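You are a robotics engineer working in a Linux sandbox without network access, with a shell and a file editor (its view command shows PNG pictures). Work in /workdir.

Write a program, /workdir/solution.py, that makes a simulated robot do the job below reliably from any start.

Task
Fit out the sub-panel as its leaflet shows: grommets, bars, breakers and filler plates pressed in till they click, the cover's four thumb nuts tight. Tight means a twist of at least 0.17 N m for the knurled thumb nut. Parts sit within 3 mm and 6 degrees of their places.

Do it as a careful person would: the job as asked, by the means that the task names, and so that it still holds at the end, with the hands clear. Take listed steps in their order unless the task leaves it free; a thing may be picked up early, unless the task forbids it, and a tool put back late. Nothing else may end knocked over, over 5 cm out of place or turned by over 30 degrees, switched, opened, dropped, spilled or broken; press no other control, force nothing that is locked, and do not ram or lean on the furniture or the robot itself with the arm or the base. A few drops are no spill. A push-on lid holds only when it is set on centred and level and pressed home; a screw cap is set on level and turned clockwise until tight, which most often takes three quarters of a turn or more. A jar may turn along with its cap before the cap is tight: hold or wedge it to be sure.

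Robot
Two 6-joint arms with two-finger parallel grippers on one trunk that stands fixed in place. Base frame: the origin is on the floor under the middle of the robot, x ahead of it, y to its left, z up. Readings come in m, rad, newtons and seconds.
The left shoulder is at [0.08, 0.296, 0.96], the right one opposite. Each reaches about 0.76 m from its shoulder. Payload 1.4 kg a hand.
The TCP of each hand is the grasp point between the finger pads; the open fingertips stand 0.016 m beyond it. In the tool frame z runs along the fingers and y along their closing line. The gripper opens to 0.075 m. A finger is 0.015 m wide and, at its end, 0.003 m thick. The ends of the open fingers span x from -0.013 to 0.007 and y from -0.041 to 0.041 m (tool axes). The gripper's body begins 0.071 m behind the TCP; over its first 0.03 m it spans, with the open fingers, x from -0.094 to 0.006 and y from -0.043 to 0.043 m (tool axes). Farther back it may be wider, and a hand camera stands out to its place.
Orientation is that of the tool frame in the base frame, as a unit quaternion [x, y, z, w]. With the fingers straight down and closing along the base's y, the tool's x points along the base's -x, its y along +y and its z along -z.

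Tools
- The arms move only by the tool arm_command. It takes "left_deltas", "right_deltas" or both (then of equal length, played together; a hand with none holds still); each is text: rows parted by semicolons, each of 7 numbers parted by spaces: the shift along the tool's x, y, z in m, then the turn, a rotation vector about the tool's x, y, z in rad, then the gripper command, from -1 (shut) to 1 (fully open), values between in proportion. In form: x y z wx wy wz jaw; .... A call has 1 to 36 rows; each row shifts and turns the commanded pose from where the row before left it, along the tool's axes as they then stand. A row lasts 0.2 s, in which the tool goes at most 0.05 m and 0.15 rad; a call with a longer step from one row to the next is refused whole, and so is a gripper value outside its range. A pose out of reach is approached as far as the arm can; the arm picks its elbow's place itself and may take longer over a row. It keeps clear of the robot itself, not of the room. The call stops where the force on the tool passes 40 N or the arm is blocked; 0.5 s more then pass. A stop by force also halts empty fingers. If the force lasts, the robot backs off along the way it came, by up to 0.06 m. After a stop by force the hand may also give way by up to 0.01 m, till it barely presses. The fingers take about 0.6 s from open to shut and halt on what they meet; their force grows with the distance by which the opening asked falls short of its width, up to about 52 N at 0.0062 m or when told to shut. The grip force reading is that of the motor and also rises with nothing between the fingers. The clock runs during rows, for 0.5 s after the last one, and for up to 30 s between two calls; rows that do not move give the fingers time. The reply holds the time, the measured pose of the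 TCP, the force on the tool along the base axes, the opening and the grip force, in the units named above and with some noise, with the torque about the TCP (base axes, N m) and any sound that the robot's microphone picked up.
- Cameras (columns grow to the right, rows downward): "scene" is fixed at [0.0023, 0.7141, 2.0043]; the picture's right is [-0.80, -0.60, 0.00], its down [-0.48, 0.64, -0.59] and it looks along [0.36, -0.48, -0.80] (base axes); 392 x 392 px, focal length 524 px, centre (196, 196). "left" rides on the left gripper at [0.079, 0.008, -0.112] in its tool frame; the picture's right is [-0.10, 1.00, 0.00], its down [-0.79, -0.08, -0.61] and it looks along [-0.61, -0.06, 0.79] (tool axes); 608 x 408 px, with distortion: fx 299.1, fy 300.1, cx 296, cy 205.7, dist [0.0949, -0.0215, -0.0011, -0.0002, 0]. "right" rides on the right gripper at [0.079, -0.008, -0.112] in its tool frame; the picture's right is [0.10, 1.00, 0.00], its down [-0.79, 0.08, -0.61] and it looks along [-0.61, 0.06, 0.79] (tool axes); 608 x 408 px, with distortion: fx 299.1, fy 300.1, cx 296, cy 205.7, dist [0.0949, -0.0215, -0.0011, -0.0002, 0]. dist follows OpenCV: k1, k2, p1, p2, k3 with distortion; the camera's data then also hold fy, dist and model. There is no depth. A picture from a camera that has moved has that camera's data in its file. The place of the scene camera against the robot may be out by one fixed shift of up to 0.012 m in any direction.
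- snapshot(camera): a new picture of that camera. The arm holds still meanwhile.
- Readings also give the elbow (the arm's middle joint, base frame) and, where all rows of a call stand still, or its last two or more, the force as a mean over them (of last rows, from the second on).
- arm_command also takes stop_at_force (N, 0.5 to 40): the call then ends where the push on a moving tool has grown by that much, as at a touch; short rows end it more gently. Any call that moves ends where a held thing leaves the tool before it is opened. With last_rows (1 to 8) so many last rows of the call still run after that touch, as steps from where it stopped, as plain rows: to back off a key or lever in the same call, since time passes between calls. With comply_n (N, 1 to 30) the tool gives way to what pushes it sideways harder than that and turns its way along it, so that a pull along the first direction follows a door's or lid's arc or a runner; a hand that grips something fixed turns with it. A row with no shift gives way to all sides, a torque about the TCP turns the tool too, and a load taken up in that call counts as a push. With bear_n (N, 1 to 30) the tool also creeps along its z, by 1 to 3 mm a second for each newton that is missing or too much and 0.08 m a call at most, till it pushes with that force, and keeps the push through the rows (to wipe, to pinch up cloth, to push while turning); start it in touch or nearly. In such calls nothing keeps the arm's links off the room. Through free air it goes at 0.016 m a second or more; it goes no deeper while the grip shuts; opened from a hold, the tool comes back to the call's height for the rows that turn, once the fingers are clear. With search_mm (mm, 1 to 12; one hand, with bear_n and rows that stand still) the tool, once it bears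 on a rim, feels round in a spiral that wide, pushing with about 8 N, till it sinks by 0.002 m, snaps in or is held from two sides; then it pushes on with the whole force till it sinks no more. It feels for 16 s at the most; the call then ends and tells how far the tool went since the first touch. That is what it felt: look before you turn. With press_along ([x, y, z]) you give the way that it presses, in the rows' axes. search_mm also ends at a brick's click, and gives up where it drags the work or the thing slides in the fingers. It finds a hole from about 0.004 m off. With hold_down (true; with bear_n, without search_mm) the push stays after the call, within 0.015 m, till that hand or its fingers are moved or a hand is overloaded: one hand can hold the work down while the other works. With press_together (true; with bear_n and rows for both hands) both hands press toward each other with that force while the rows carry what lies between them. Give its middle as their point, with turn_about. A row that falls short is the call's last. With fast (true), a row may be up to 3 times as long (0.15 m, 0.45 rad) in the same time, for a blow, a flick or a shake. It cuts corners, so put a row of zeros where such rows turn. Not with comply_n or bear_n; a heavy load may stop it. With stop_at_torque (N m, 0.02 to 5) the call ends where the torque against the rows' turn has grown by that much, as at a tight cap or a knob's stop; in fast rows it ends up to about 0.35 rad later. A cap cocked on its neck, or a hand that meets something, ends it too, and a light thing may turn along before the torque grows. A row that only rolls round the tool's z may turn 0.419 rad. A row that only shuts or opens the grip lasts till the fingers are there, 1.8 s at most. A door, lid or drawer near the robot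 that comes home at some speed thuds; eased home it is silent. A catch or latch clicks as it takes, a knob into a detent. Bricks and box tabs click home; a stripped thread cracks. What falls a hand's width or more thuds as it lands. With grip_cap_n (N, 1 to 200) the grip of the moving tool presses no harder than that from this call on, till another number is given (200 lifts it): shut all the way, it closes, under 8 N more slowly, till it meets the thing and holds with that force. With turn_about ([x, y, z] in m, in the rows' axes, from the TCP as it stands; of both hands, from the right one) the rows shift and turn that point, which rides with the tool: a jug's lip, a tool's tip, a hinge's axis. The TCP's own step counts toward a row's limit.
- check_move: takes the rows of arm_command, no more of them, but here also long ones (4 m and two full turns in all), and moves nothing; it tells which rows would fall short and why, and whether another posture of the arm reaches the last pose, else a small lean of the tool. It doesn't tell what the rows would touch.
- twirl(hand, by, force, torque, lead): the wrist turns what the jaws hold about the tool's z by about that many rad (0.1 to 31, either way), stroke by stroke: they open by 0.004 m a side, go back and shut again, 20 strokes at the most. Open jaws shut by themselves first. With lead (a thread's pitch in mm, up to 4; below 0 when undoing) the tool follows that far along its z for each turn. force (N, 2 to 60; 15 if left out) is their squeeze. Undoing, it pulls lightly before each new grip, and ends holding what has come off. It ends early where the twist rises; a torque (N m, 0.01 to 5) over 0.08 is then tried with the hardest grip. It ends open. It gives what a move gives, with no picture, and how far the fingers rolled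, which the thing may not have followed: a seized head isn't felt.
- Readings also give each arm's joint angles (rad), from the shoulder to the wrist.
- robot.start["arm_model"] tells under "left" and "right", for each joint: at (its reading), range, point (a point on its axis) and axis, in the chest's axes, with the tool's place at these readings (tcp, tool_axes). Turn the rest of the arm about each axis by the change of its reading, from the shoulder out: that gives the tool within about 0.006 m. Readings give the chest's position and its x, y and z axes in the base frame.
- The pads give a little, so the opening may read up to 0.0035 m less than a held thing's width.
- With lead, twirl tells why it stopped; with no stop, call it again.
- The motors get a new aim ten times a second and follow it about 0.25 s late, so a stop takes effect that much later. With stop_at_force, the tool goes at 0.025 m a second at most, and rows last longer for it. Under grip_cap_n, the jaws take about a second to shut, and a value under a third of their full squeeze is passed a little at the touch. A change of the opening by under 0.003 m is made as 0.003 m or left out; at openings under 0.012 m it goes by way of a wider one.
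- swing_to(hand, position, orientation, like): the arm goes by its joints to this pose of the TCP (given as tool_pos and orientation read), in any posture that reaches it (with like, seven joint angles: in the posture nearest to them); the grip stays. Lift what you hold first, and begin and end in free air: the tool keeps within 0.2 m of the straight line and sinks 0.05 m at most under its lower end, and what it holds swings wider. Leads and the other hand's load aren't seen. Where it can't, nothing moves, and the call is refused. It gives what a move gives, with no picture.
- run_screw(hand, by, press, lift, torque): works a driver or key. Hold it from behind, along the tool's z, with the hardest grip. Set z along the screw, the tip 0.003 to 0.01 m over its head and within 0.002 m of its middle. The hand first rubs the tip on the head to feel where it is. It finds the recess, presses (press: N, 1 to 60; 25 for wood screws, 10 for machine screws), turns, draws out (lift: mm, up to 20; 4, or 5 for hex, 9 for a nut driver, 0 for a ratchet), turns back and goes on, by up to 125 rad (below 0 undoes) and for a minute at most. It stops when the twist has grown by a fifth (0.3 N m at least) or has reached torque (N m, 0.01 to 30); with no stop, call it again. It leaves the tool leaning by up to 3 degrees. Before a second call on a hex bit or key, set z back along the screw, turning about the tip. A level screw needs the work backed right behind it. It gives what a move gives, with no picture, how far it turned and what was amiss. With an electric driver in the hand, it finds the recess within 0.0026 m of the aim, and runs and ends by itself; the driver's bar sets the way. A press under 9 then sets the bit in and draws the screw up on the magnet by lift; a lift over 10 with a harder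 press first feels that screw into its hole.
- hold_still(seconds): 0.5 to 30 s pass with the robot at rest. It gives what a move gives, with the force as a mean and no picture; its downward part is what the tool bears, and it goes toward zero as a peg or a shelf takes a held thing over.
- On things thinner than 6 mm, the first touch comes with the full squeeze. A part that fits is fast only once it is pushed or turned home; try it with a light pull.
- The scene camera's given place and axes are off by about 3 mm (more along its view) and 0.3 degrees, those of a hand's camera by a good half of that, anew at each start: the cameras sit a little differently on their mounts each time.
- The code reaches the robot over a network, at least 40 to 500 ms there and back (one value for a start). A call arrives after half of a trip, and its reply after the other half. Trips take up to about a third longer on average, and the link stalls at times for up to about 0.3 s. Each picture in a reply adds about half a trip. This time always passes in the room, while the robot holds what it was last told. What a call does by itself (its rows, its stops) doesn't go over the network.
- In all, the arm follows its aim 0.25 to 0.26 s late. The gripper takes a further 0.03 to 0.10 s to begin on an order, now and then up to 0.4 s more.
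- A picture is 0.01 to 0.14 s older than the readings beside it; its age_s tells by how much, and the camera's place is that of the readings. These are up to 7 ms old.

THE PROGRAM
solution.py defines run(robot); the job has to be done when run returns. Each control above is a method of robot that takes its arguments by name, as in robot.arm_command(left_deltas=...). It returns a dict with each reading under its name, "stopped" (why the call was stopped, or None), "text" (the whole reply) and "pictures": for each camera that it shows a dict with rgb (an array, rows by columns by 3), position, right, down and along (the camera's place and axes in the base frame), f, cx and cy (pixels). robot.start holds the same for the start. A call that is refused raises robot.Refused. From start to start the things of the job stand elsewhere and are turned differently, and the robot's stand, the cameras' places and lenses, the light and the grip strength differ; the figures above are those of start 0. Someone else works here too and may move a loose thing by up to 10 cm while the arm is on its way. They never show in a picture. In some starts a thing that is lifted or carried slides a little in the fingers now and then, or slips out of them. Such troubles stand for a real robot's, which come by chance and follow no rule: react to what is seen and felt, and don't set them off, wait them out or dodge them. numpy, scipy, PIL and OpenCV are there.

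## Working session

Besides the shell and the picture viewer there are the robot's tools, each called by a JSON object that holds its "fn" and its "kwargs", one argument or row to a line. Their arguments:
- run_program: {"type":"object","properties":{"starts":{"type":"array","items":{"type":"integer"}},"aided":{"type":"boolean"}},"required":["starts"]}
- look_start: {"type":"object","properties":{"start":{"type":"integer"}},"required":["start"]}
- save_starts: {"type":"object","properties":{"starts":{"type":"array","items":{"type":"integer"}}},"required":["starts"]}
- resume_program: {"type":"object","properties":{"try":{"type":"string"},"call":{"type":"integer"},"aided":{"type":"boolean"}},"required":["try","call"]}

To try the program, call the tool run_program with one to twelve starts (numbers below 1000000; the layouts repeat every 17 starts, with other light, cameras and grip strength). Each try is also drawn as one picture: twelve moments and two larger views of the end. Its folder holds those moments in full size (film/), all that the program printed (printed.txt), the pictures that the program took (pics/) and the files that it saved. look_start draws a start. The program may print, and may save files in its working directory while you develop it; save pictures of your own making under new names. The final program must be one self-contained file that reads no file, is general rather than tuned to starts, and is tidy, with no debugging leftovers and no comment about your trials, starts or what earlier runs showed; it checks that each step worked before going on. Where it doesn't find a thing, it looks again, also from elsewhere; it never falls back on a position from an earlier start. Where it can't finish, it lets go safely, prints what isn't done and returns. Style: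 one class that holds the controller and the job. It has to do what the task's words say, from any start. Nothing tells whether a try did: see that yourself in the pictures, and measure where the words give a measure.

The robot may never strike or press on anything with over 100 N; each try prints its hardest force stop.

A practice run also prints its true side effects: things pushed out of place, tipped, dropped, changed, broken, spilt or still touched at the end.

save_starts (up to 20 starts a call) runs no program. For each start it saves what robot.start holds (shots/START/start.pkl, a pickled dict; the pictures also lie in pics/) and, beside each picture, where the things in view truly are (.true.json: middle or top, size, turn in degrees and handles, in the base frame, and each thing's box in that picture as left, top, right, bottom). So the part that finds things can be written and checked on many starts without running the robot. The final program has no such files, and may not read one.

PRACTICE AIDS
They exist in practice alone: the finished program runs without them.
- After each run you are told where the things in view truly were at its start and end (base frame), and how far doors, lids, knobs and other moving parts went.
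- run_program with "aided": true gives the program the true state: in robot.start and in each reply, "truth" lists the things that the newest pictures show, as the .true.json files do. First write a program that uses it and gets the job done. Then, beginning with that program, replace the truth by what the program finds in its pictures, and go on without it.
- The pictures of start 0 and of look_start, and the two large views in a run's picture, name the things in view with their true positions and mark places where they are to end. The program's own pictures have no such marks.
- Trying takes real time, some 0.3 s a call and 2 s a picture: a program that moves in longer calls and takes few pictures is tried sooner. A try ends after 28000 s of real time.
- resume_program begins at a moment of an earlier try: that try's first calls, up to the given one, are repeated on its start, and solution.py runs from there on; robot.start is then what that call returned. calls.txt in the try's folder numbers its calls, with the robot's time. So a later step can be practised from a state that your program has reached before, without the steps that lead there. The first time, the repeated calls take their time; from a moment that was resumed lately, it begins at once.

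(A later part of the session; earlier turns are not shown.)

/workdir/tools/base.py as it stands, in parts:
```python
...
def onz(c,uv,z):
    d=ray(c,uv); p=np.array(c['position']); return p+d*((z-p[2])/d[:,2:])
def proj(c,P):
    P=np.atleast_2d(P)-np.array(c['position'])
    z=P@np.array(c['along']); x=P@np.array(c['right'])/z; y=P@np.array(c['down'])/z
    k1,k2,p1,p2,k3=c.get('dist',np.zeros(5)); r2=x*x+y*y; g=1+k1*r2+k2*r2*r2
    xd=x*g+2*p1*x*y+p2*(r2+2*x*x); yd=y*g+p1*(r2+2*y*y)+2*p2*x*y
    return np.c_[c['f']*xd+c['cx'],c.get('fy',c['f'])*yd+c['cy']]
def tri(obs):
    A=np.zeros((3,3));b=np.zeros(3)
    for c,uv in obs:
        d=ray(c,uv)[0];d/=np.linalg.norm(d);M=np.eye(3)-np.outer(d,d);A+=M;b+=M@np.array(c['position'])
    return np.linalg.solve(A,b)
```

{"fn": "run_program", "kwargs": {
  "starts": [9,10,11,12,13,14,15,16],
  "aided": true
}}

```text
start 9: the program ran to its end; ended at 15 s after 20 calls; force stops 0; side effects: none; picture: runs/006_start9/film.png
truly, at the start (base frame, m): panel cover middle [0.501, -0.384, 0.751], turned 179.0 degrees; cable grommet middle [0.429, 0.198, 0.75], turned 14.0 degrees; cable grommet middle [0.536, 0.26, 0.75], turned -88.0 degrees; neutral bar middle [0.353, 0.172, 0.748], turned -96.0 degrees; ground bar middle [0.445, 0.465, 0.748], turned -89.0 degrees; twenty amp breaker middle [0.654, 0.197, 0.752], turned -111.0 degrees; fifteen amp breaker middle [0.648, 0.308, 0.752], turned -165.0 degrees; fifteen amp breaker middle [0.601, 0.459, 0.752], turned -46.0 degrees; twenty amp breaker middle [0.353, 0.467, 0.752], turned -110.0 degrees; fifteen amp breaker middle [0.512, 0.206, 0.777], turned -75.0 degrees; twenty amp breaker middle [0.519, 0.404, 0.777], turned 2.0 degrees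; thirty amp breaker middle [0.436, 0.342, 0.766], turned -14.0 degrees; knurled thumb nut middle [0.407, 0.257, 0.747], turned -94.0 degrees; knurled thumb nut middle [0.377, 0.016, 0.747], turned 103.0 degrees; knurled thumb nut middle [0.302, -0.196, 0.747], turned 156.0 degrees; knurled thumb nut middle [0.347, 0.084, 0.747], turned -129.0 degrees
truly, at the end (base frame, m): panel cover middle [0.501, -0.384, 0.751], turned 179.0 degrees; cable grommet middle [0.429, 0.198, 0.75], turned 14.0 degrees; cable grommet middle [0.536, 0.26, 0.75], turned -88.0 degrees; neutral bar middle [0.353, 0.172, 0.748], turned -96.0 degrees; ground bar middle [0.445, 0.465, 0.748], turned -89.0 degrees; twenty amp breaker middle [0.654, 0.197, 0.752], turned -111.0 degrees; fifteen amp breaker middle [0.648, 0.308, 0.752], turned -165.0 degrees; fifteen amp breaker middle [0.601, 0.459, 0.752], turned -46.0 degrees; twenty amp breaker middle [0.353, 0.467, 0.752], turned -110.0 degrees; fifteen amp breaker middle [0.512, 0.206, 0.777], turned -75.0 degrees; twenty amp breaker middle [0.519, 0.404, 0.777], turned 2.0 degrees; thirty amp breaker middle [0.436, 0.342, 0.766], turned -14.0 degrees; knurled thumb nut middle [0.407, 0.257, 0.747], turned -94.0 degrees; knurled thumb nut middle [0.377, 0.016, 0.747], turned 103.0 degrees; knurled thumb nut middle [0.302, -0.196, 0.747], turned 156.0 degrees; knurled thumb nut middle [0.347, 0.084, 0.747], turned -129.0 degrees

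start 10: the program ran to its end; ended at 13 s after 20 calls; force stops 0; side effects: none; picture: runs/006_start10/film.png
truly, at the start (base frame, m): panel cover middle [0.44, -0.435, 0.751], turned -10.0 degrees; cable grommet middle [0.327, -0.214, 0.75], turned 85.0 degrees; cable grommet middle [0.33, 0.137, 0.75], turned 3.0 degrees; cable grommet middle [0.394, -0.228, 0.75], turned 175.0 degrees; neutral bar middle [0.315, 0.467, 0.748], turned -55.0 degrees; ground bar middle [0.355, 0.354, 0.751], turned -90.0 degrees; twenty amp breaker middle [0.287, 0.356, 0.752], turned 90.0 degrees; fifteen amp breaker middle [0.435, 0.485, 0.752], turned -67.0 degrees; fifteen amp breaker middle [0.387, 0.189, 0.777], turned -170.0 degrees; twenty amp breaker middle [0.602, 0.392, 0.752], turned -152.0 degrees; fifteen amp breaker middle [0.478, 0.192, 0.752], turned 163.0 degrees; twenty amp breaker middle [0.394, 0.271, 0.752], turned 104.0 degrees; thirty amp breaker middle [0.41, 0.383, 0.766], turned 171.0 degrees; knurled thumb nut middle [0.29, 0.251, 0.747], turned -70.0 degrees; knurled thumb nut middle [0.293, -0.01, 0.747], turned 86.0 degrees; knurled thumb nut middle [0.319, 0.072, 0.747], turned 165.0 degrees
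truly, at the end (base frame, m): panel cover middle [0.44, -0.435, 0.751], turned -10.0 degrees; cable grommet middle [0.327, -0.214, 0.75], turned 85.0 degrees; cable grommet middle [0.33, 0.137, 0.75], turned 3.0 degrees; cable grommet middle [0.394, -0.228, 0.75], turned 175.0 degrees; neutral bar middle [0.315, 0.467, 0.748], turned -55.0 degrees; ground bar middle [0.355, 0.354, 0.751], turned -90.0 degrees; twenty amp breaker middle [0.287, 0.356, 0.752], turned 90.0 degrees; fifteen amp breaker middle [0.435, 0.485, 0.752], turned -67.0 degrees; fifteen amp breaker middle [0.387, 0.189, 0.777], turned -170.0 degrees; twenty amp breaker middle [0.602, 0.392, 0.752], turned -152.0 degrees; fifteen amp breaker middle [0.478, 0.192, 0.752], turned 163.0 degrees; twenty amp breaker middle [0.394, 0.271, 0.752], turned 104.0 degrees; thirty amp breaker middle [0.41, 0.383, 0.766], turned 171.0 degrees; knurled thumb nut middle [0.29, 0.251, 0.747], turned -70.0 degrees; knurled thumb nut middle [0.293, -0.01, 0.747], turned 86.0 degrees; knurled thumb nut middle [0.319, 0.072, 0.747], turned 165.0 degrees

start 11: the program ran to its end; ended at 15 s after 21 calls; force stops 0; side effects: none; picture: runs/006_start11/film.png
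truly, at the start (base frame, m): panel cover middle [0.417, -0.332, 0.751], turned 2.0 degrees; cable grommet middle [0.464, 0.303, 0.75], turned 60.0 degrees; cable grommet middle [0.331, -0.03, 0.75], turned 125.0 degrees; cable grommet middle [0.3, 0.039, 0.75], turned -32.0 degrees; neutral bar middle [0.563, 0.516, 0.748], turned -7.0 degrees; ground bar middle [0.31, 0.345, 0.748], turned 138.0 degrees; twenty amp breaker middle [0.579, 0.233, 0.777], turned -95.0 degrees; fifteen amp breaker middle [0.583, 0.297, 0.777], turned -107.0 degrees; fifteen amp breaker middle [0.621, 0.402, 0.777], turned 177.0 degrees; twenty amp breaker middle [0.552, 0.426, 0.777], turned -90.0 degrees; fifteen amp breaker middle [0.447, 0.24, 0.752], turned 18.0 degrees; twenty amp breaker middle [0.458, 0.375, 0.752], turned -76.0 degrees; thirty amp breaker middle [0.391, 0.509, 0.766], turned -37.0 degrees; knurled thumb nut middle [0.28, -0.104, 0.747], turned -116.0 degrees; knurled thumb nut middle [0.369, -0.172, 0.747], turned 69.0 degrees; knurled thumb nut middle [0.318, 0.089, 0.747], turned -163.0 degrees
truly, at the end (base frame, m): panel cover middle [0.417, -0.332, 0.751], turned 2.0 degrees; cable grommet middle [0.464, 0.303, 0.75], turned 60.0 degrees; cable grommet middle [0.331, -0.03, 0.75], turned 125.0 degrees; cable grommet middle [0.3, 0.039, 0.75], turned -32.0 degrees; neutral bar middle [0.563, 0.516, 0.748], turned -7.0 degrees; ground bar middle [0.31, 0.345, 0.748], turned 138.0 degrees; twenty amp breaker middle [0.579, 0.233, 0.777], turned -95.0 degrees; fifteen amp breaker middle [0.583, 0.297, 0.777], turned -107.0 degrees; fifteen amp breaker middle [0.621, 0.402, 0.777], turned 177.0 degrees; twenty amp breaker middle [0.552, 0.426, 0.777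], turned -90.0 degrees; fifteen amp breaker middle [0.447, 0.24, 0.752], turned 18.0 degrees; twenty amp breaker middle [0.458, 0.375, 0.752], turned -76.0 degrees; thirty amp breaker middle [0.391, 0.509, 0.766], turned -37.0 degrees; knurled thumb nut middle [0.28, -0.104, 0.747], turned -116.0 degrees; knurled thumb nut middle [0.369, -0.172, 0.747], turned 69.0 degrees; knurled thumb nut middle [0.318, 0.089, 0.747], turned -163.0 degrees

start 12: the program ran to its end; ended at 14 s after 20 calls; force stops 0; side effects: none; picture: runs/006_start12/film.png
truly, at the start (base frame, m): panel cover middle [0.402, -0.5, 0.751], turned 73.0 degrees; cable grommet middle [0.332, -0.034, 0.75], turned 110.0 degrees; cable grommet middle [0.338, -0.258, 0.75], turned 142.0 degrees; cable grommet middle [0.272, -0.017, 0.75], turned -104.0 degrees; neutral bar middle [0.304, 0.09, 0.748], turned 165.0 degrees; ground bar middle [0.296, 0.34, 0.748], turned -153.0 degrees; twenty amp breaker middle [0.597, 0.061, 0.777], turned -134.0 degrees; fifteen amp breaker middle [0.538, 0.144, 0.752], turned 56.0 degrees; fifteen amp breaker middle [0.305, 0.161, 0.752], turned 0.0 degrees; twenty amp breaker middle [0.572, 0.293, 0.752], turned 177.0 degrees; fifteen amp breaker middle [0.436, 0.22, 0.752], turned -88.0 degrees; twenty amp breaker middle [0.399, 0.124, 0.752], turned 35.0 degrees; thirty amp breaker middle [0.448, 0.364, 0.766], turned 161.0 degrees; knurled thumb nut middle [0.311, -0.081, 0.747], turned 94.0 degrees; knurled thumb nut middle [0.301, -0.196, 0.747], turned -162.0 degrees; knurled thumb nut middle [0.326, -0.145, 0.747], turned 174.0 degrees
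truly, at the end (base frame, m): panel cover middle [0.402, -0.5, 0.751], turned 73.0 degrees; cable grommet middle [0.332, -0.034, 0.75], turned 110.0 degrees; cable grommet middle [0.338, -0.258, 0.75], turned 142.0 degrees; cable grommet middle [0.272, -0.017, 0.75], turned -104.0 degrees; neutral bar middle [0.304, 0.09, 0.748], turned 165.0 degrees; ground bar middle [0.296, 0.34, 0.748], turned -153.0 degrees; twenty amp breaker middle [0.597, 0.061, 0.777], turned -134.0 degrees; fifteen amp breaker middle [0.538, 0.144, 0.752], turned 56.0 degrees; fifteen amp breaker middle [0.305, 0.161, 0.752], turned 0.0 degrees; twenty amp breaker middle [0.572, 0.293, 0.752], turned 177.0 degrees; fifteen amp breaker middle [0.436, 0.22, 0.752], turned -88.0 degrees; twenty amp breaker middle [0.399, 0.124, 0.752], turned 35.0 degrees; thirty amp breaker middle [0.448, 0.364, 0.766], turned 161.0 degrees; knurled thumb nut middle [0.311, -0.081, 0.747], turned 94.0 degrees; knurled thumb nut middle [0.301, -0.196, 0.747], turned -162.0 degrees; knurled thumb nut middle [0.326, -0.145, 0.747], turned 174.0 degrees

start 13: the program ran to its end; ended at 21 s after 20 calls; force stops 0; side effects: none; picture: runs/006_start13/film.png
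truly, at the start (base frame, m): panel cover middle [0.422, -0.434, 0.751], turned 90.0 degrees; cable grommet middle [0.28, 0.361, 0.75], turned -55.0 degrees; cable grommet middle [0.262, -0.073, 0.75], turned 176.0 degrees; cable grommet middle [0.329, -0.039, 0.75], turned -117.0 degrees; neutral bar middle [0.395, 0.209, 0.748], turned -178.0 degrees; ground bar middle [0.28, 0.184, 0.748], turned -123.0 degrees; twenty amp breaker middle [0.598, 0.15, 0.752], turned -91.0 degrees; fifteen amp breaker middle [0.564, 0.402, 0.752], turned -151.0 degrees; fifteen amp breaker middle [0.511, 0.263, 0.752], turned -163.0 degrees; twenty amp breaker middle [0.619, 0.325, 0.753], turned -134.0 degrees; fifteen amp breaker middle [0.381, 0.159, 0.777], turned -100.0 degrees; twenty amp breaker middle [0.299, 0.064, 0.752], turned 15.0 degrees; thirty amp breaker middle [0.457, 0.402, 0.766], turned -145.0 degrees; knurled thumb nut middle [0.319, -0.128, 0.747], turned -33.0 degrees; knurled thumb nut middle [0.281, -0.197, 0.747], turned -1.0 degrees; knurled thumb nut middle [0.26, -0.138, 0.747], turned 130.0 degrees
truly, at the end (base frame, m): panel cover middle [0.422, -0.434, 0.751], turned 90.0 degrees; cable grommet middle [0.28, 0.361, 0.75], turned -55.0 degrees; cable grommet middle [0.262, -0.073, 0.75], turned 176.0 degrees; cable grommet middle [0.329, -0.039, 0.75], turned -117.0 degrees; neutral bar middle [0.395, 0.209, 0.748], turned -178.0 degrees; ground bar middle [0.28, 0.184, 0.748], turned -123.0 degrees; twenty amp breaker middle [0.598, 0.15, 0.752], turned -91.0 degrees; fifteen amp breaker middle [0.564, 0.402, 0.752], turned -151.0 degrees; fifteen amp breaker middle [0.511, 0.263, 0.752], turned -163.0 degrees; twenty amp breaker middle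 [0.619, 0.325, 0.753], turned -134.0 degrees; fifteen amp breaker middle [0.381, 0.159, 0.777], turned -100.0 degrees; twenty amp breaker middle [0.299, 0.064, 0.752], turned 15.0 degrees; thirty amp breaker middle [0.457, 0.402, 0.766], turned -145.0 degrees; knurled thumb nut middle [0.319, -0.128, 0.747], turned -33.0 degrees; knurled thumb nut middle [0.281, -0.197, 0.747], turned -1.0 degrees; knurled thumb nut middle [0.26, -0.138, 0.747], turned 130.0 degrees

start 14: the program ran to its end; ended at 13 s after 20 calls; force stops 0; side effects: none; picture: runs/006_start14/film.png
truly, at the start (base frame, m): panel cover middle [0.33, -0.518, 0.751], turned -162.0 degrees; cable grommet middle [0.414, 0.157, 0.75], turned 156.0 degrees; cable grommet middle [0.326, 0.067, 0.75], turned -165.0 degrees; cable grommet middle [0.306, -0.33, 0.75], turned 114.0 degrees; neutral bar middle [0.231, 0.077, 0.748], turned 173.0 degrees; ground bar middle [0.263, 0.281, 0.751], turned -97.0 degrees; twenty amp breaker middle [0.449, 0.07, 0.777], turned 82.0 degrees; fifteen amp breaker middle [0.197, 0.268, 0.752], turned 153.0 degrees; fifteen amp breaker middle [0.467, 0.235, 0.752], turned 103.0 degrees; twenty amp breaker middle [0.355, 0.37, 0.752], turned 78.0 degrees; fifteen amp breaker middle [0.432, 0.305, 0.752], turned 134.0 degrees; twenty amp breaker middle [0.326, 0.173, 0.752], turned 100.0 degrees; thirty amp breaker middle [0.485, 0.15, 0.766], turned -89.0 degrees; knurled thumb nut middle [0.234, -0.251, 0.747], turned -79.0 degrees; knurled thumb nut middle [0.19, -0.139, 0.747], turned -19.0 degrees; knurled thumb nut middle [0.236, -0.143, 0.747], turned -91.0 degrees
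truly, at the end (base frame, m): panel cover middle [0.33, -0.518, 0.751], turned -162.0 degrees; cable grommet middle [0.414, 0.157, 0.75], turned 156.0 degrees; cable grommet middle [0.326, 0.067, 0.75], turned -165.0 degrees; neutral bar middle [0.231, 0.077, 0.748], turned 173.0 degrees; ground bar middle [0.263, 0.281, 0.751], turned -97.0 degrees; twenty amp breaker middle [0.449, 0.07, 0.777], turned 82.0 degrees; fifteen amp breaker middle [0.197, 0.268, 0.752], turned 153.0 degrees; fifteen amp breaker middle [0.467, 0.235, 0.752], turned 103.0 degrees; twenty amp breaker middle [0.355, 0.37, 0.752], turned 78.0 degrees; fifteen amp breaker middle [0.432, 0.305, 0.752], turned 134.0 degrees; twenty amp breaker middle [0.326, 0.173, 0.752], turned 100.0 degrees; thirty amp breaker middle [0.485, 0.15, 0.766], turned -89.0 degrees; knurled thumb nut middle [0.234, -0.251, 0.747], turned -79.0 degrees; knurled thumb nut middle [0.19, -0.139, 0.747], turned -19.0 degrees; knurled thumb nut middle [0.236, -0.143, 0.747], turned -91.0 degrees; filler plate middle [0.252, 0.157, 0.749], turned 179.0 degrees

start 15: the program ran to its end; ended at 17 s after 21 calls; force stops 0; side effects: none; picture: runs/006_start15/film.png
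truly, at the start (base frame, m): panel cover middle [0.377, -0.39, 0.751], turned -7.0 degrees; cable grommet middle [0.248, 0.046, 0.75], turned -110.0 degrees; cable grommet middle [0.225, 0.234, 0.75], turned -156.0 degrees; cable grommet middle [0.567, 0.174, 0.75], turned 52.0 degrees; neutral bar middle [0.305, 0.282, 0.751], turned -90.0 degrees; ground bar middle [0.412, 0.486, 0.748], turned -92.0 degrees; twenty amp breaker middle [0.509, 0.263, 0.777], turned -99.0 degrees; fifteen amp breaker middle [0.525, 0.357, 0.752], turned 142.0 degrees; fifteen amp breaker middle [0.548, 0.511, 0.752], turned 39.0 degrees; twenty amp breaker middle [0.502, 0.426, 0.777], turned -90.0 degrees; fifteen amp breaker middle [0.383, 0.245, 0.752], turned 40.0 degrees; twenty amp breaker middle [0.233, 0.476, 0.752], turned 30.0 degrees; thirty amp breaker middle [0.416, 0.366, 0.777], turned -98.0 degrees; knurled thumb nut middle [0.287, 0.193, 0.747], turned 4.0 degrees; knurled thumb nut middle [0.269, -0.06, 0.747], turned 176.0 degrees; knurled thumb nut middle [0.311, 0.397, 0.747], turned 8.0 degrees
truly, at the end (base frame, m): panel cover middle [0.377, -0.39, 0.751], turned -7.0 degrees; cable grommet middle [0.248, 0.046, 0.75], turned -110.0 degrees; cable grommet middle [0.225, 0.234, 0.75], turned -156.0 degrees; cable grommet middle [0.567, 0.174, 0.75], turned 52.0 degrees; neutral bar middle [0.305, 0.282, 0.751], turned -90.0 degrees; ground bar middle [0.412, 0.486, 0.748], turned -92.0 degrees; twenty amp breaker middle [0.509, 0.263, 0.777], turned -99.0 degrees; fifteen amp breaker middle [0.525, 0.357, 0.752], turned 142.0 degrees; fifteen amp breaker middle [0.548, 0.511, 0.752], turned 39.0 degrees; twenty amp breaker middle [0.502, 0.426,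 0.777], turned -90.0 degrees; fifteen amp breaker middle [0.383, 0.245, 0.752], turned 40.0 degrees; twenty amp breaker middle [0.233, 0.476, 0.752], turned 30.0 degrees; thirty amp breaker middle [0.416, 0.366, 0.777], turned -98.0 degrees; knurled thumb nut middle [0.287, 0.193, 0.747], turned 4.0 degrees; knurled thumb nut middle [0.254, -0.135, 0.747], turned 116.0 degrees; knurled thumb nut middle [0.269, -0.06, 0.747], turned 176.0 degrees

start 16: the program ran to its end; ended at 23 s after 21 calls; force stops 0; side effects: none; picture: runs/006_start16/film.png
truly, at the start (base frame, m): panel cover middle [0.404, -0.319, 0.751], turned -2.0 degrees; cable grommet middle [0.288, 0.089, 0.75], turned -91.0 degrees; cable grommet middle [0.263, -0.084, 0.75], turned 117.0 degrees; cable grommet middle [0.287, 0.02, 0.75], turned -146.0 degrees; neutral bar middle [0.226, 0.263, 0.748], turned 71.0 degrees; ground bar middle [0.401, 0.387, 0.748], turned 71.0 degrees; twenty amp breaker middle [0.553, 0.207, 0.777], turned -118.0 degrees; fifteen amp breaker middle [0.552, 0.304, 0.752], turned -89.0 degrees; fifteen amp breaker middle [0.317, 0.512, 0.752], turned 49.0 degrees; twenty amp breaker middle [0.447, 0.285, 0.752], turned -174.0 degrees; fifteen amp breaker middle [0.257, 0.356, 0.752], turned 117.0 degrees; twenty amp breaker middle [0.332, 0.256, 0.752], turned 41.0 degrees; thirty amp breaker middle [0.44, 0.504, 0.766], turned -86.0 degrees; knurled thumb nut middle [0.243, 0.136, 0.747], turned -46.0 degrees; filler plate middle [0.257, 0.415, 0.749], turned -75.0 degrees; filler plate middle [0.525, 0.396, 0.749], turned -33.0 degrees
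truly, at the end (base frame, m): panel cover middle [0.404, -0.319, 0.751], turned -2.0 degrees; cable grommet middle [0.288, 0.089, 0.75], turned -91.0 degrees; cable grommet middle [0.263, -0.084, 0.75], turned 117.0 degrees; cable grommet middle [0.287, 0.02, 0.75], turned -146.0 degrees; neutral bar middle [0.226, 0.263, 0.748], turned 71.0 degrees; ground bar middle [0.401, 0.387, 0.748], turned 71.0 degrees; twenty amp breaker middle [0.553, 0.207, 0.777], turned -118.0 degrees; fifteen amp breaker middle [0.552, 0.304, 0.752], turned -89.0 degrees; fifteen amp breaker middle [0.317, 0.512, 0.752], turned 49.0 degrees; twenty amp breaker middle [0.447, 0.285, 0.752], turned -174.0 degrees; fifteen amp breaker middle [0.257, 0.356, 0.752], turned 117.0 degrees; twenty amp breaker middle [0.332, 0.256, 0.752], turned 41.0 degrees; thirty amp breaker middle [0.44, 0.504, 0.766], turned -86.0 degrees; knurled thumb nut middle [0.284, -0.142, 0.747], turned -44.0 degrees; knurled thumb nut middle [0.212, 0.01, 0.747], turned -82.0 degrees; knurled thumb nut middle [0.193, 0.159, 0.747], turned 148.0 degrees
```

View /workdir/v/a.png

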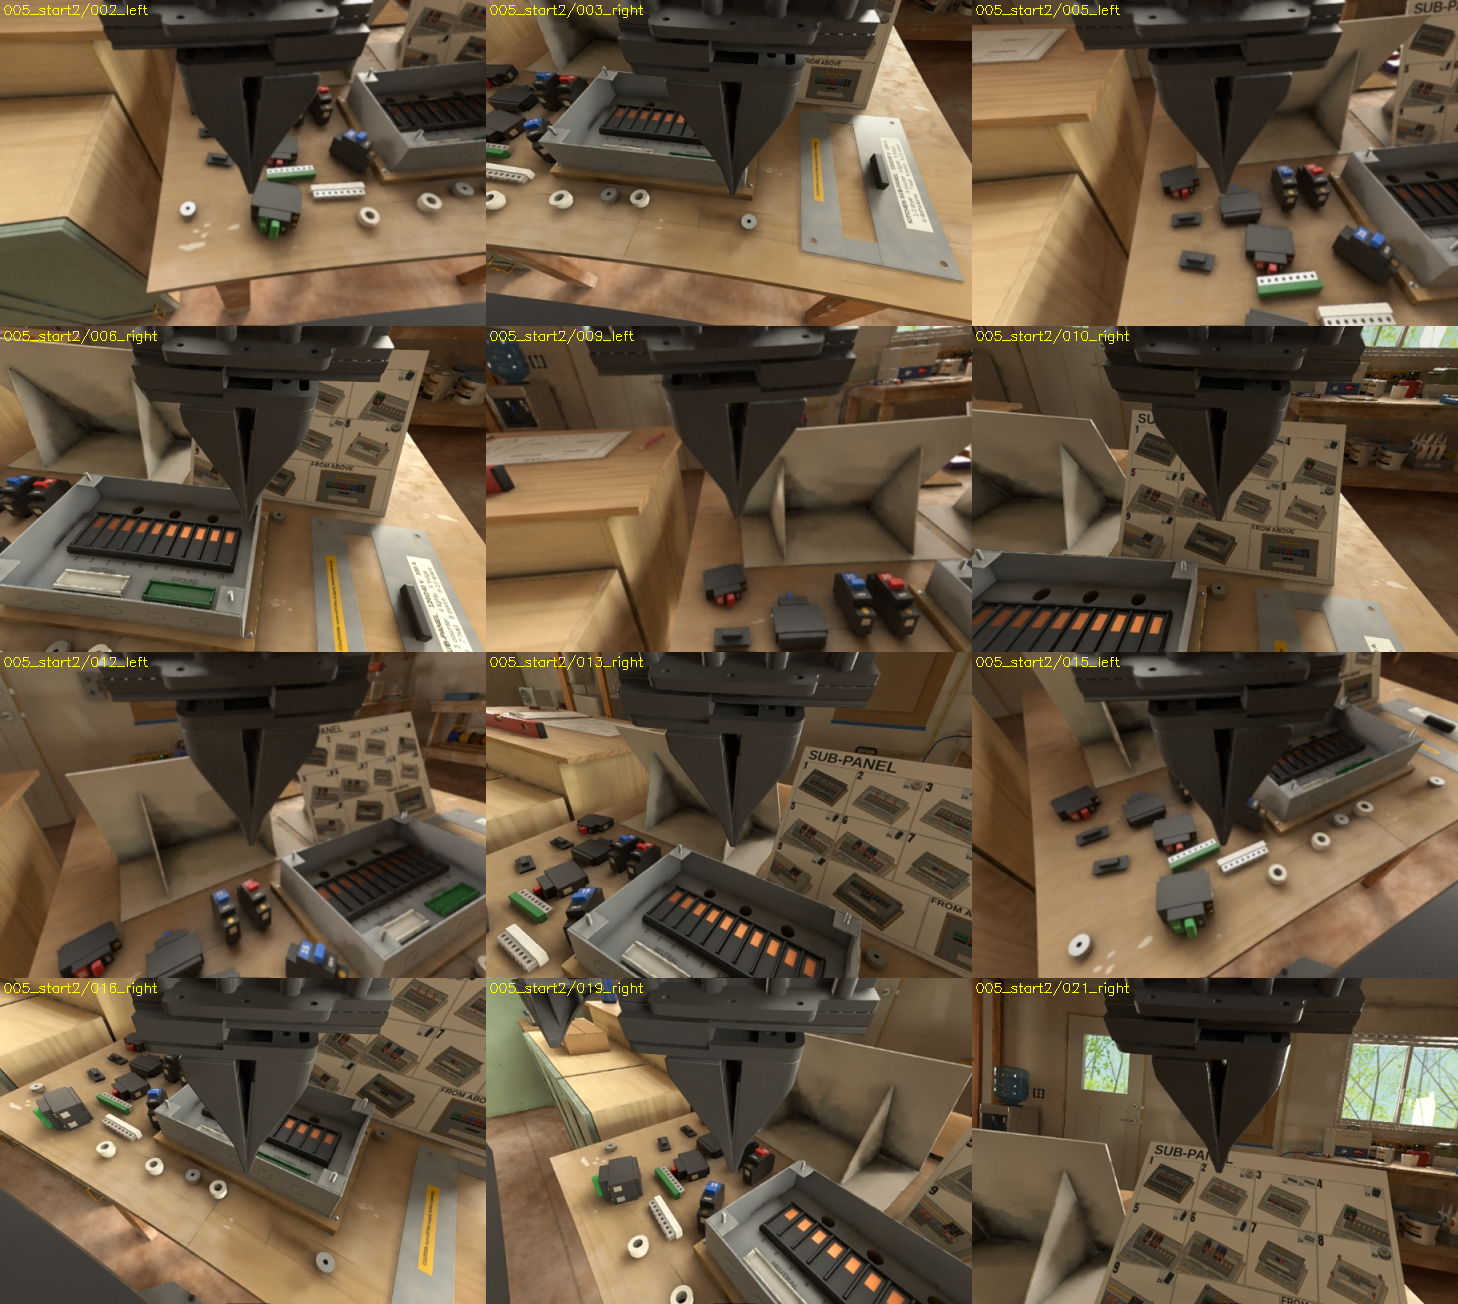

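```bash
cd /workdir; mkdir -p data; for i in $(seq 0 16); do d=$(ls -d runs/00[56]_start$i); ln -sfn ../$d data/s$i; done; cat > /tmp/a.py <<'EOF'
import sys; sys.path.insert(0,'tools')
from base import *
def pics(i): 
    st,log,mv=pickle.load(open(f'data/s{i}/log.pkl','rb')); return [r['pictures'][r['cam']] for r in log]
tpl=cv2.rotate(pics(2)[5]['rgb'],cv2.ROTATE_180)
t=tpl[255:315,325:400]
out=[]
for i in range(17):
    P=pics(i);best=(-1,)
    for k in (3,5,7,11):
        im=cv2.rotate(P[k]['rgb'],cv2.ROTATE_180)
        for s in (0.8,0.9,1,1.15,1.3):
            tt=cv2.resize(t,None,fx=s,fy=s)
            m=cv2.matchTemplate(cv2.cvtColor(im,7),cv2.cvtColor(tt,7),cv2.TM_CCOEFF_NORMED)
            _,v,_,l=cv2.minMaxLoc(m)
            if v>best[0]: best=(v,im[l[1]:l[1]+tt.shape[0],l[0]:l[0]+tt.shape[1]])
    c=cv2.resize(best[1],(250,200),interpolation=cv2.INTER_CUBIC).astype(float); c=np.clip(c/np.percentile(c,95,axis=(0,1))*230,0,255).astype(np.uint8)
    out.append(c[30:170,:,::-1])
out.append(out[0]*0)
cv2.imwrite('v/a.png',np.vstack([np.hstack(out[r*6:r*6+6]) for r in range(3)]))
EOF
python3 /tmp/a.py
```

```text
(no output)
```

View /workdir/v/a.png

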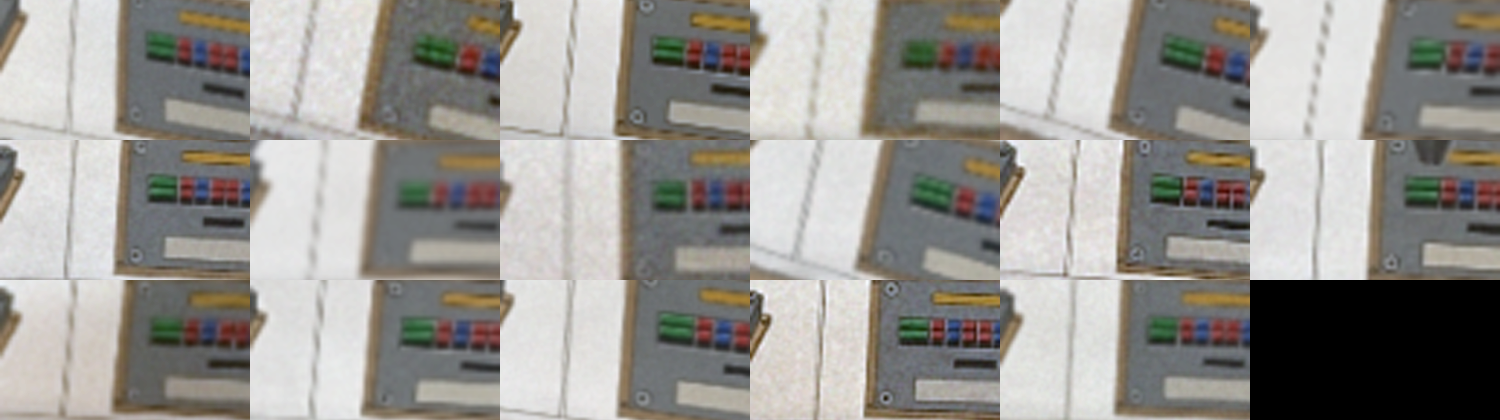

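```bash
cd /workdir; cat > /tmp/a.py <<'EOF'
import sys; sys.path.insert(0,'tools')
from base import *
from scipy.optimize import least_squares
np.set_printoptions(precision=1,suppress=True,linewidth=200)
O={
'027':((0,0),dict(sFLb=(231,418),sFLt=(227,396),sFRb=(709,448),sFRt=(711,424),h1=(350,499),h2=(456,507),h3=(571,518),rFL=(243,515),rFR=(688,551),t1a=(243,531),t1b=(266,532),t1c=(250,565),t1d=(227,563),tAa=(647,568),tAb=(671,570),tAc=(682,606),tAd=(656,604))),
'029':((912,0),dict(h2=(1362,318),h3=(1466,326),rNL=(1094,405),rNR=(1595,457),rFL=(1163,318),rFR=(1567,347),t1a=(1168,329),t1b=(1189,330),t1c=(1176,356),t1d=(1154,355),tAa=(1531,360),tAb=(1552,361),tAc=(1556,391),tAd=(1534,389),sNRb=(1738,592),sNRt=(1770,577),wa=(1098,476),wb=(1292,493),wc=(1277,541),wd=(1066,523),ga=(1349,501),gb=(1567,521),gc=(1575,580),gd=(1341,550))),
'032':((0,612),dict(sFLb=(103,764),sFLt=(89,738),sFRb=(596,800),sNRb=(634,1113),sNRt=(646,1094),h3=(470,877),rNL=(49,951),rNR=(563,1000),rFL=(143,863),rFR=(562,896),wa=(43,1019),wb=(251,1036),wc=(222,1083),wd=(2,1060),ga=(309,1043),gb=(521,1067),gc=(518,1117),gd=(289,1092),t1a=(143,876),t1b=(167,877),t1c=(153,903),t1d=(129,901),tAa=(521,909),tAb=(543,910),tAc=(543,938),tAd=(520,936),cNR=(708,1192))),
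'034':((912,612),dict(h1=(1361,981),h2=(1475,987),h3=(1603,996),rNL=(1197,1094),rFL=(1264,989),rFR=(1752,1022),sFRb=(1790,909),sFRt=(1803,883),t1a=(1266,1003),t1b=(1290,1004),t1c=(1280,1032),t1d=(1255,1030),wa=(1205,1180),wb=(1450,1211))),
'036':((0,1224),dict(sFLb=(112,1601),sFLt=(101,1572),sFRb=(811,1614),sFRt=(820,1578),h1=(285,1719),h2=(434,1726),h3=(601,1737))),
'040':((912,1224),dict(sFRb=(1181,1516),sFRt=(1175,1499),sNRb=(1000,1742),sNRt=(980,1723),h1=(938,1554),h2=(1025,1563),h3=(1113,1571),cNR=(1004,1783))),
}
cams={k:json.load(open(f'runs/004_start0/pics/{k}_right.json')) for k in O}
obs=[(k,n,np.array([607.5-(p[0]-o[0]+.5)/1.5,407.5-(p[1]-o[1]+.5)/1.5])) for k,(o,d) in O.items() for n,p in d.items()]
names=sorted(set(o[1] for o in obs)); P0=np.array([tri([(cams[k],uv) for k,n,uv in obs if n==m]) for m in names])
ks=list(O)
def camd(k,d):
    c=dict(cams[k]); R=Rot.from_rotvec(d[3:]).as_matrix(); c['position']=np.array(c['position'])+d[:3]
    for a in('right','down','along'): c[a]=R@np.array(c[a])
    return c
def f(x):
    D=x[:36].reshape(6,6);P=x[36:].reshape(-1,3);C={k:camd(k,D[i]) for i,k in enumerate(ks)}
    return np.r_[np.concatenate([proj(C[k],P[names.index(n)])[0]-uv for k,n,uv in obs])/0.7,(D[:,:3]/0.004).ravel(),(D[:,3:]/0.05).ravel()]
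r=least_squares(f,np.r_[np.zeros(36),P0.ravel()],loss='soft_l1')
print('rms',np.sqrt(np.mean(r.fun[:2*len(obs)]**2))*.7)
D=r.x[:36].reshape(6,6);P=dict(zip(names,r.x[36:].reshape(-1,3)))
print(np.c_[D[:,:3]*1000,np.degrees(D[:,3:])])
ex=P['sFRb']-P['sFLb'];ey=P['sFRb']-P['sNRb'];ex/=np.linalg.norm(ex);ey-=ex*(ex@ey);ey/=np.linalg.norm(ey);R=np.c_[ex,ey,np.cross(ex,ey)];o=(P['sFLb']+P['sNRb'])/2
print(o*1000,R*100)
for n in names: print(n,(P[n]-o)@R*1000)
EOF
python3 /tmp/a.py
```

```text
rms 0.5440050088355575
[[-6.6  3.2 -1.4 -3.1 -0.1  0.2]
 [ 1.2  0.3  3.3 -2.4  0.9  0.7]
 [ 2.5 -1.3  0.3 -1.3  0.6  1.6]
 [ 4.2 -0.4  1.5 -3.   1.2  0.9]
 [-0.9 -0.5  0.2 -2.4  0.5  0.7]
 [-2.  -0.6 -5.1  1.3  0.3  1.9]]
[578.4 -74.9 829.6] [[  -0.1   99.7   -7.5]
 [-100.    -0.2   -0.9]
 [  -0.9    7.5   99.7]]
cNR [ 167.  -105.2    1.6]
ga [ 12.1 -50.3 -61.5]
gb [117.6 -51.7 -53.3]
gc [117.4 -73.8 -56.2]
gd [ 12.1 -73.7 -61. ]
h1 [-76.4  82.3 -64.8]
h2 [ -0.5  81.9 -64.6]
h3 [ 76.5  81.9 -64.5]
rFL [-132.2   52.8  -48.2]
rFR [137.6  56.6 -50.1]
rNL [-141.4  -16.3  -51.9]
rNR [136.6 -18.5 -48.1]
sFLb [-149.5   87.1   -0. ]
sFLt [-149.6   88.7   15.2]
sFRb [150.1  87.1  -0. ]
sFRt [149.8  87.6  15.5]
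sNRb [149.5 -87.1   0. ]
sNRt [149.3 -87.7  17.3]
t1a [-127.5   44.1  -50.6]
t1b [-112.8   44.7  -50.7]
t1c [-115.    28.   -56.9]
t1d [-129.8   28.2  -57. ]
tAa [112.9  42.9 -49.4]
tAb [126.   44.5 -50.5]
tAc [127.7  29.6 -58.3]
tAd [114.   27.3 -55.7]
wa [-121.6  -51.1  -58.9]
wb [-17.  -50.7 -59.8]
wc [-18.7 -73.7 -58.6]
wd [-123.1  -73.4  -59.1]
```

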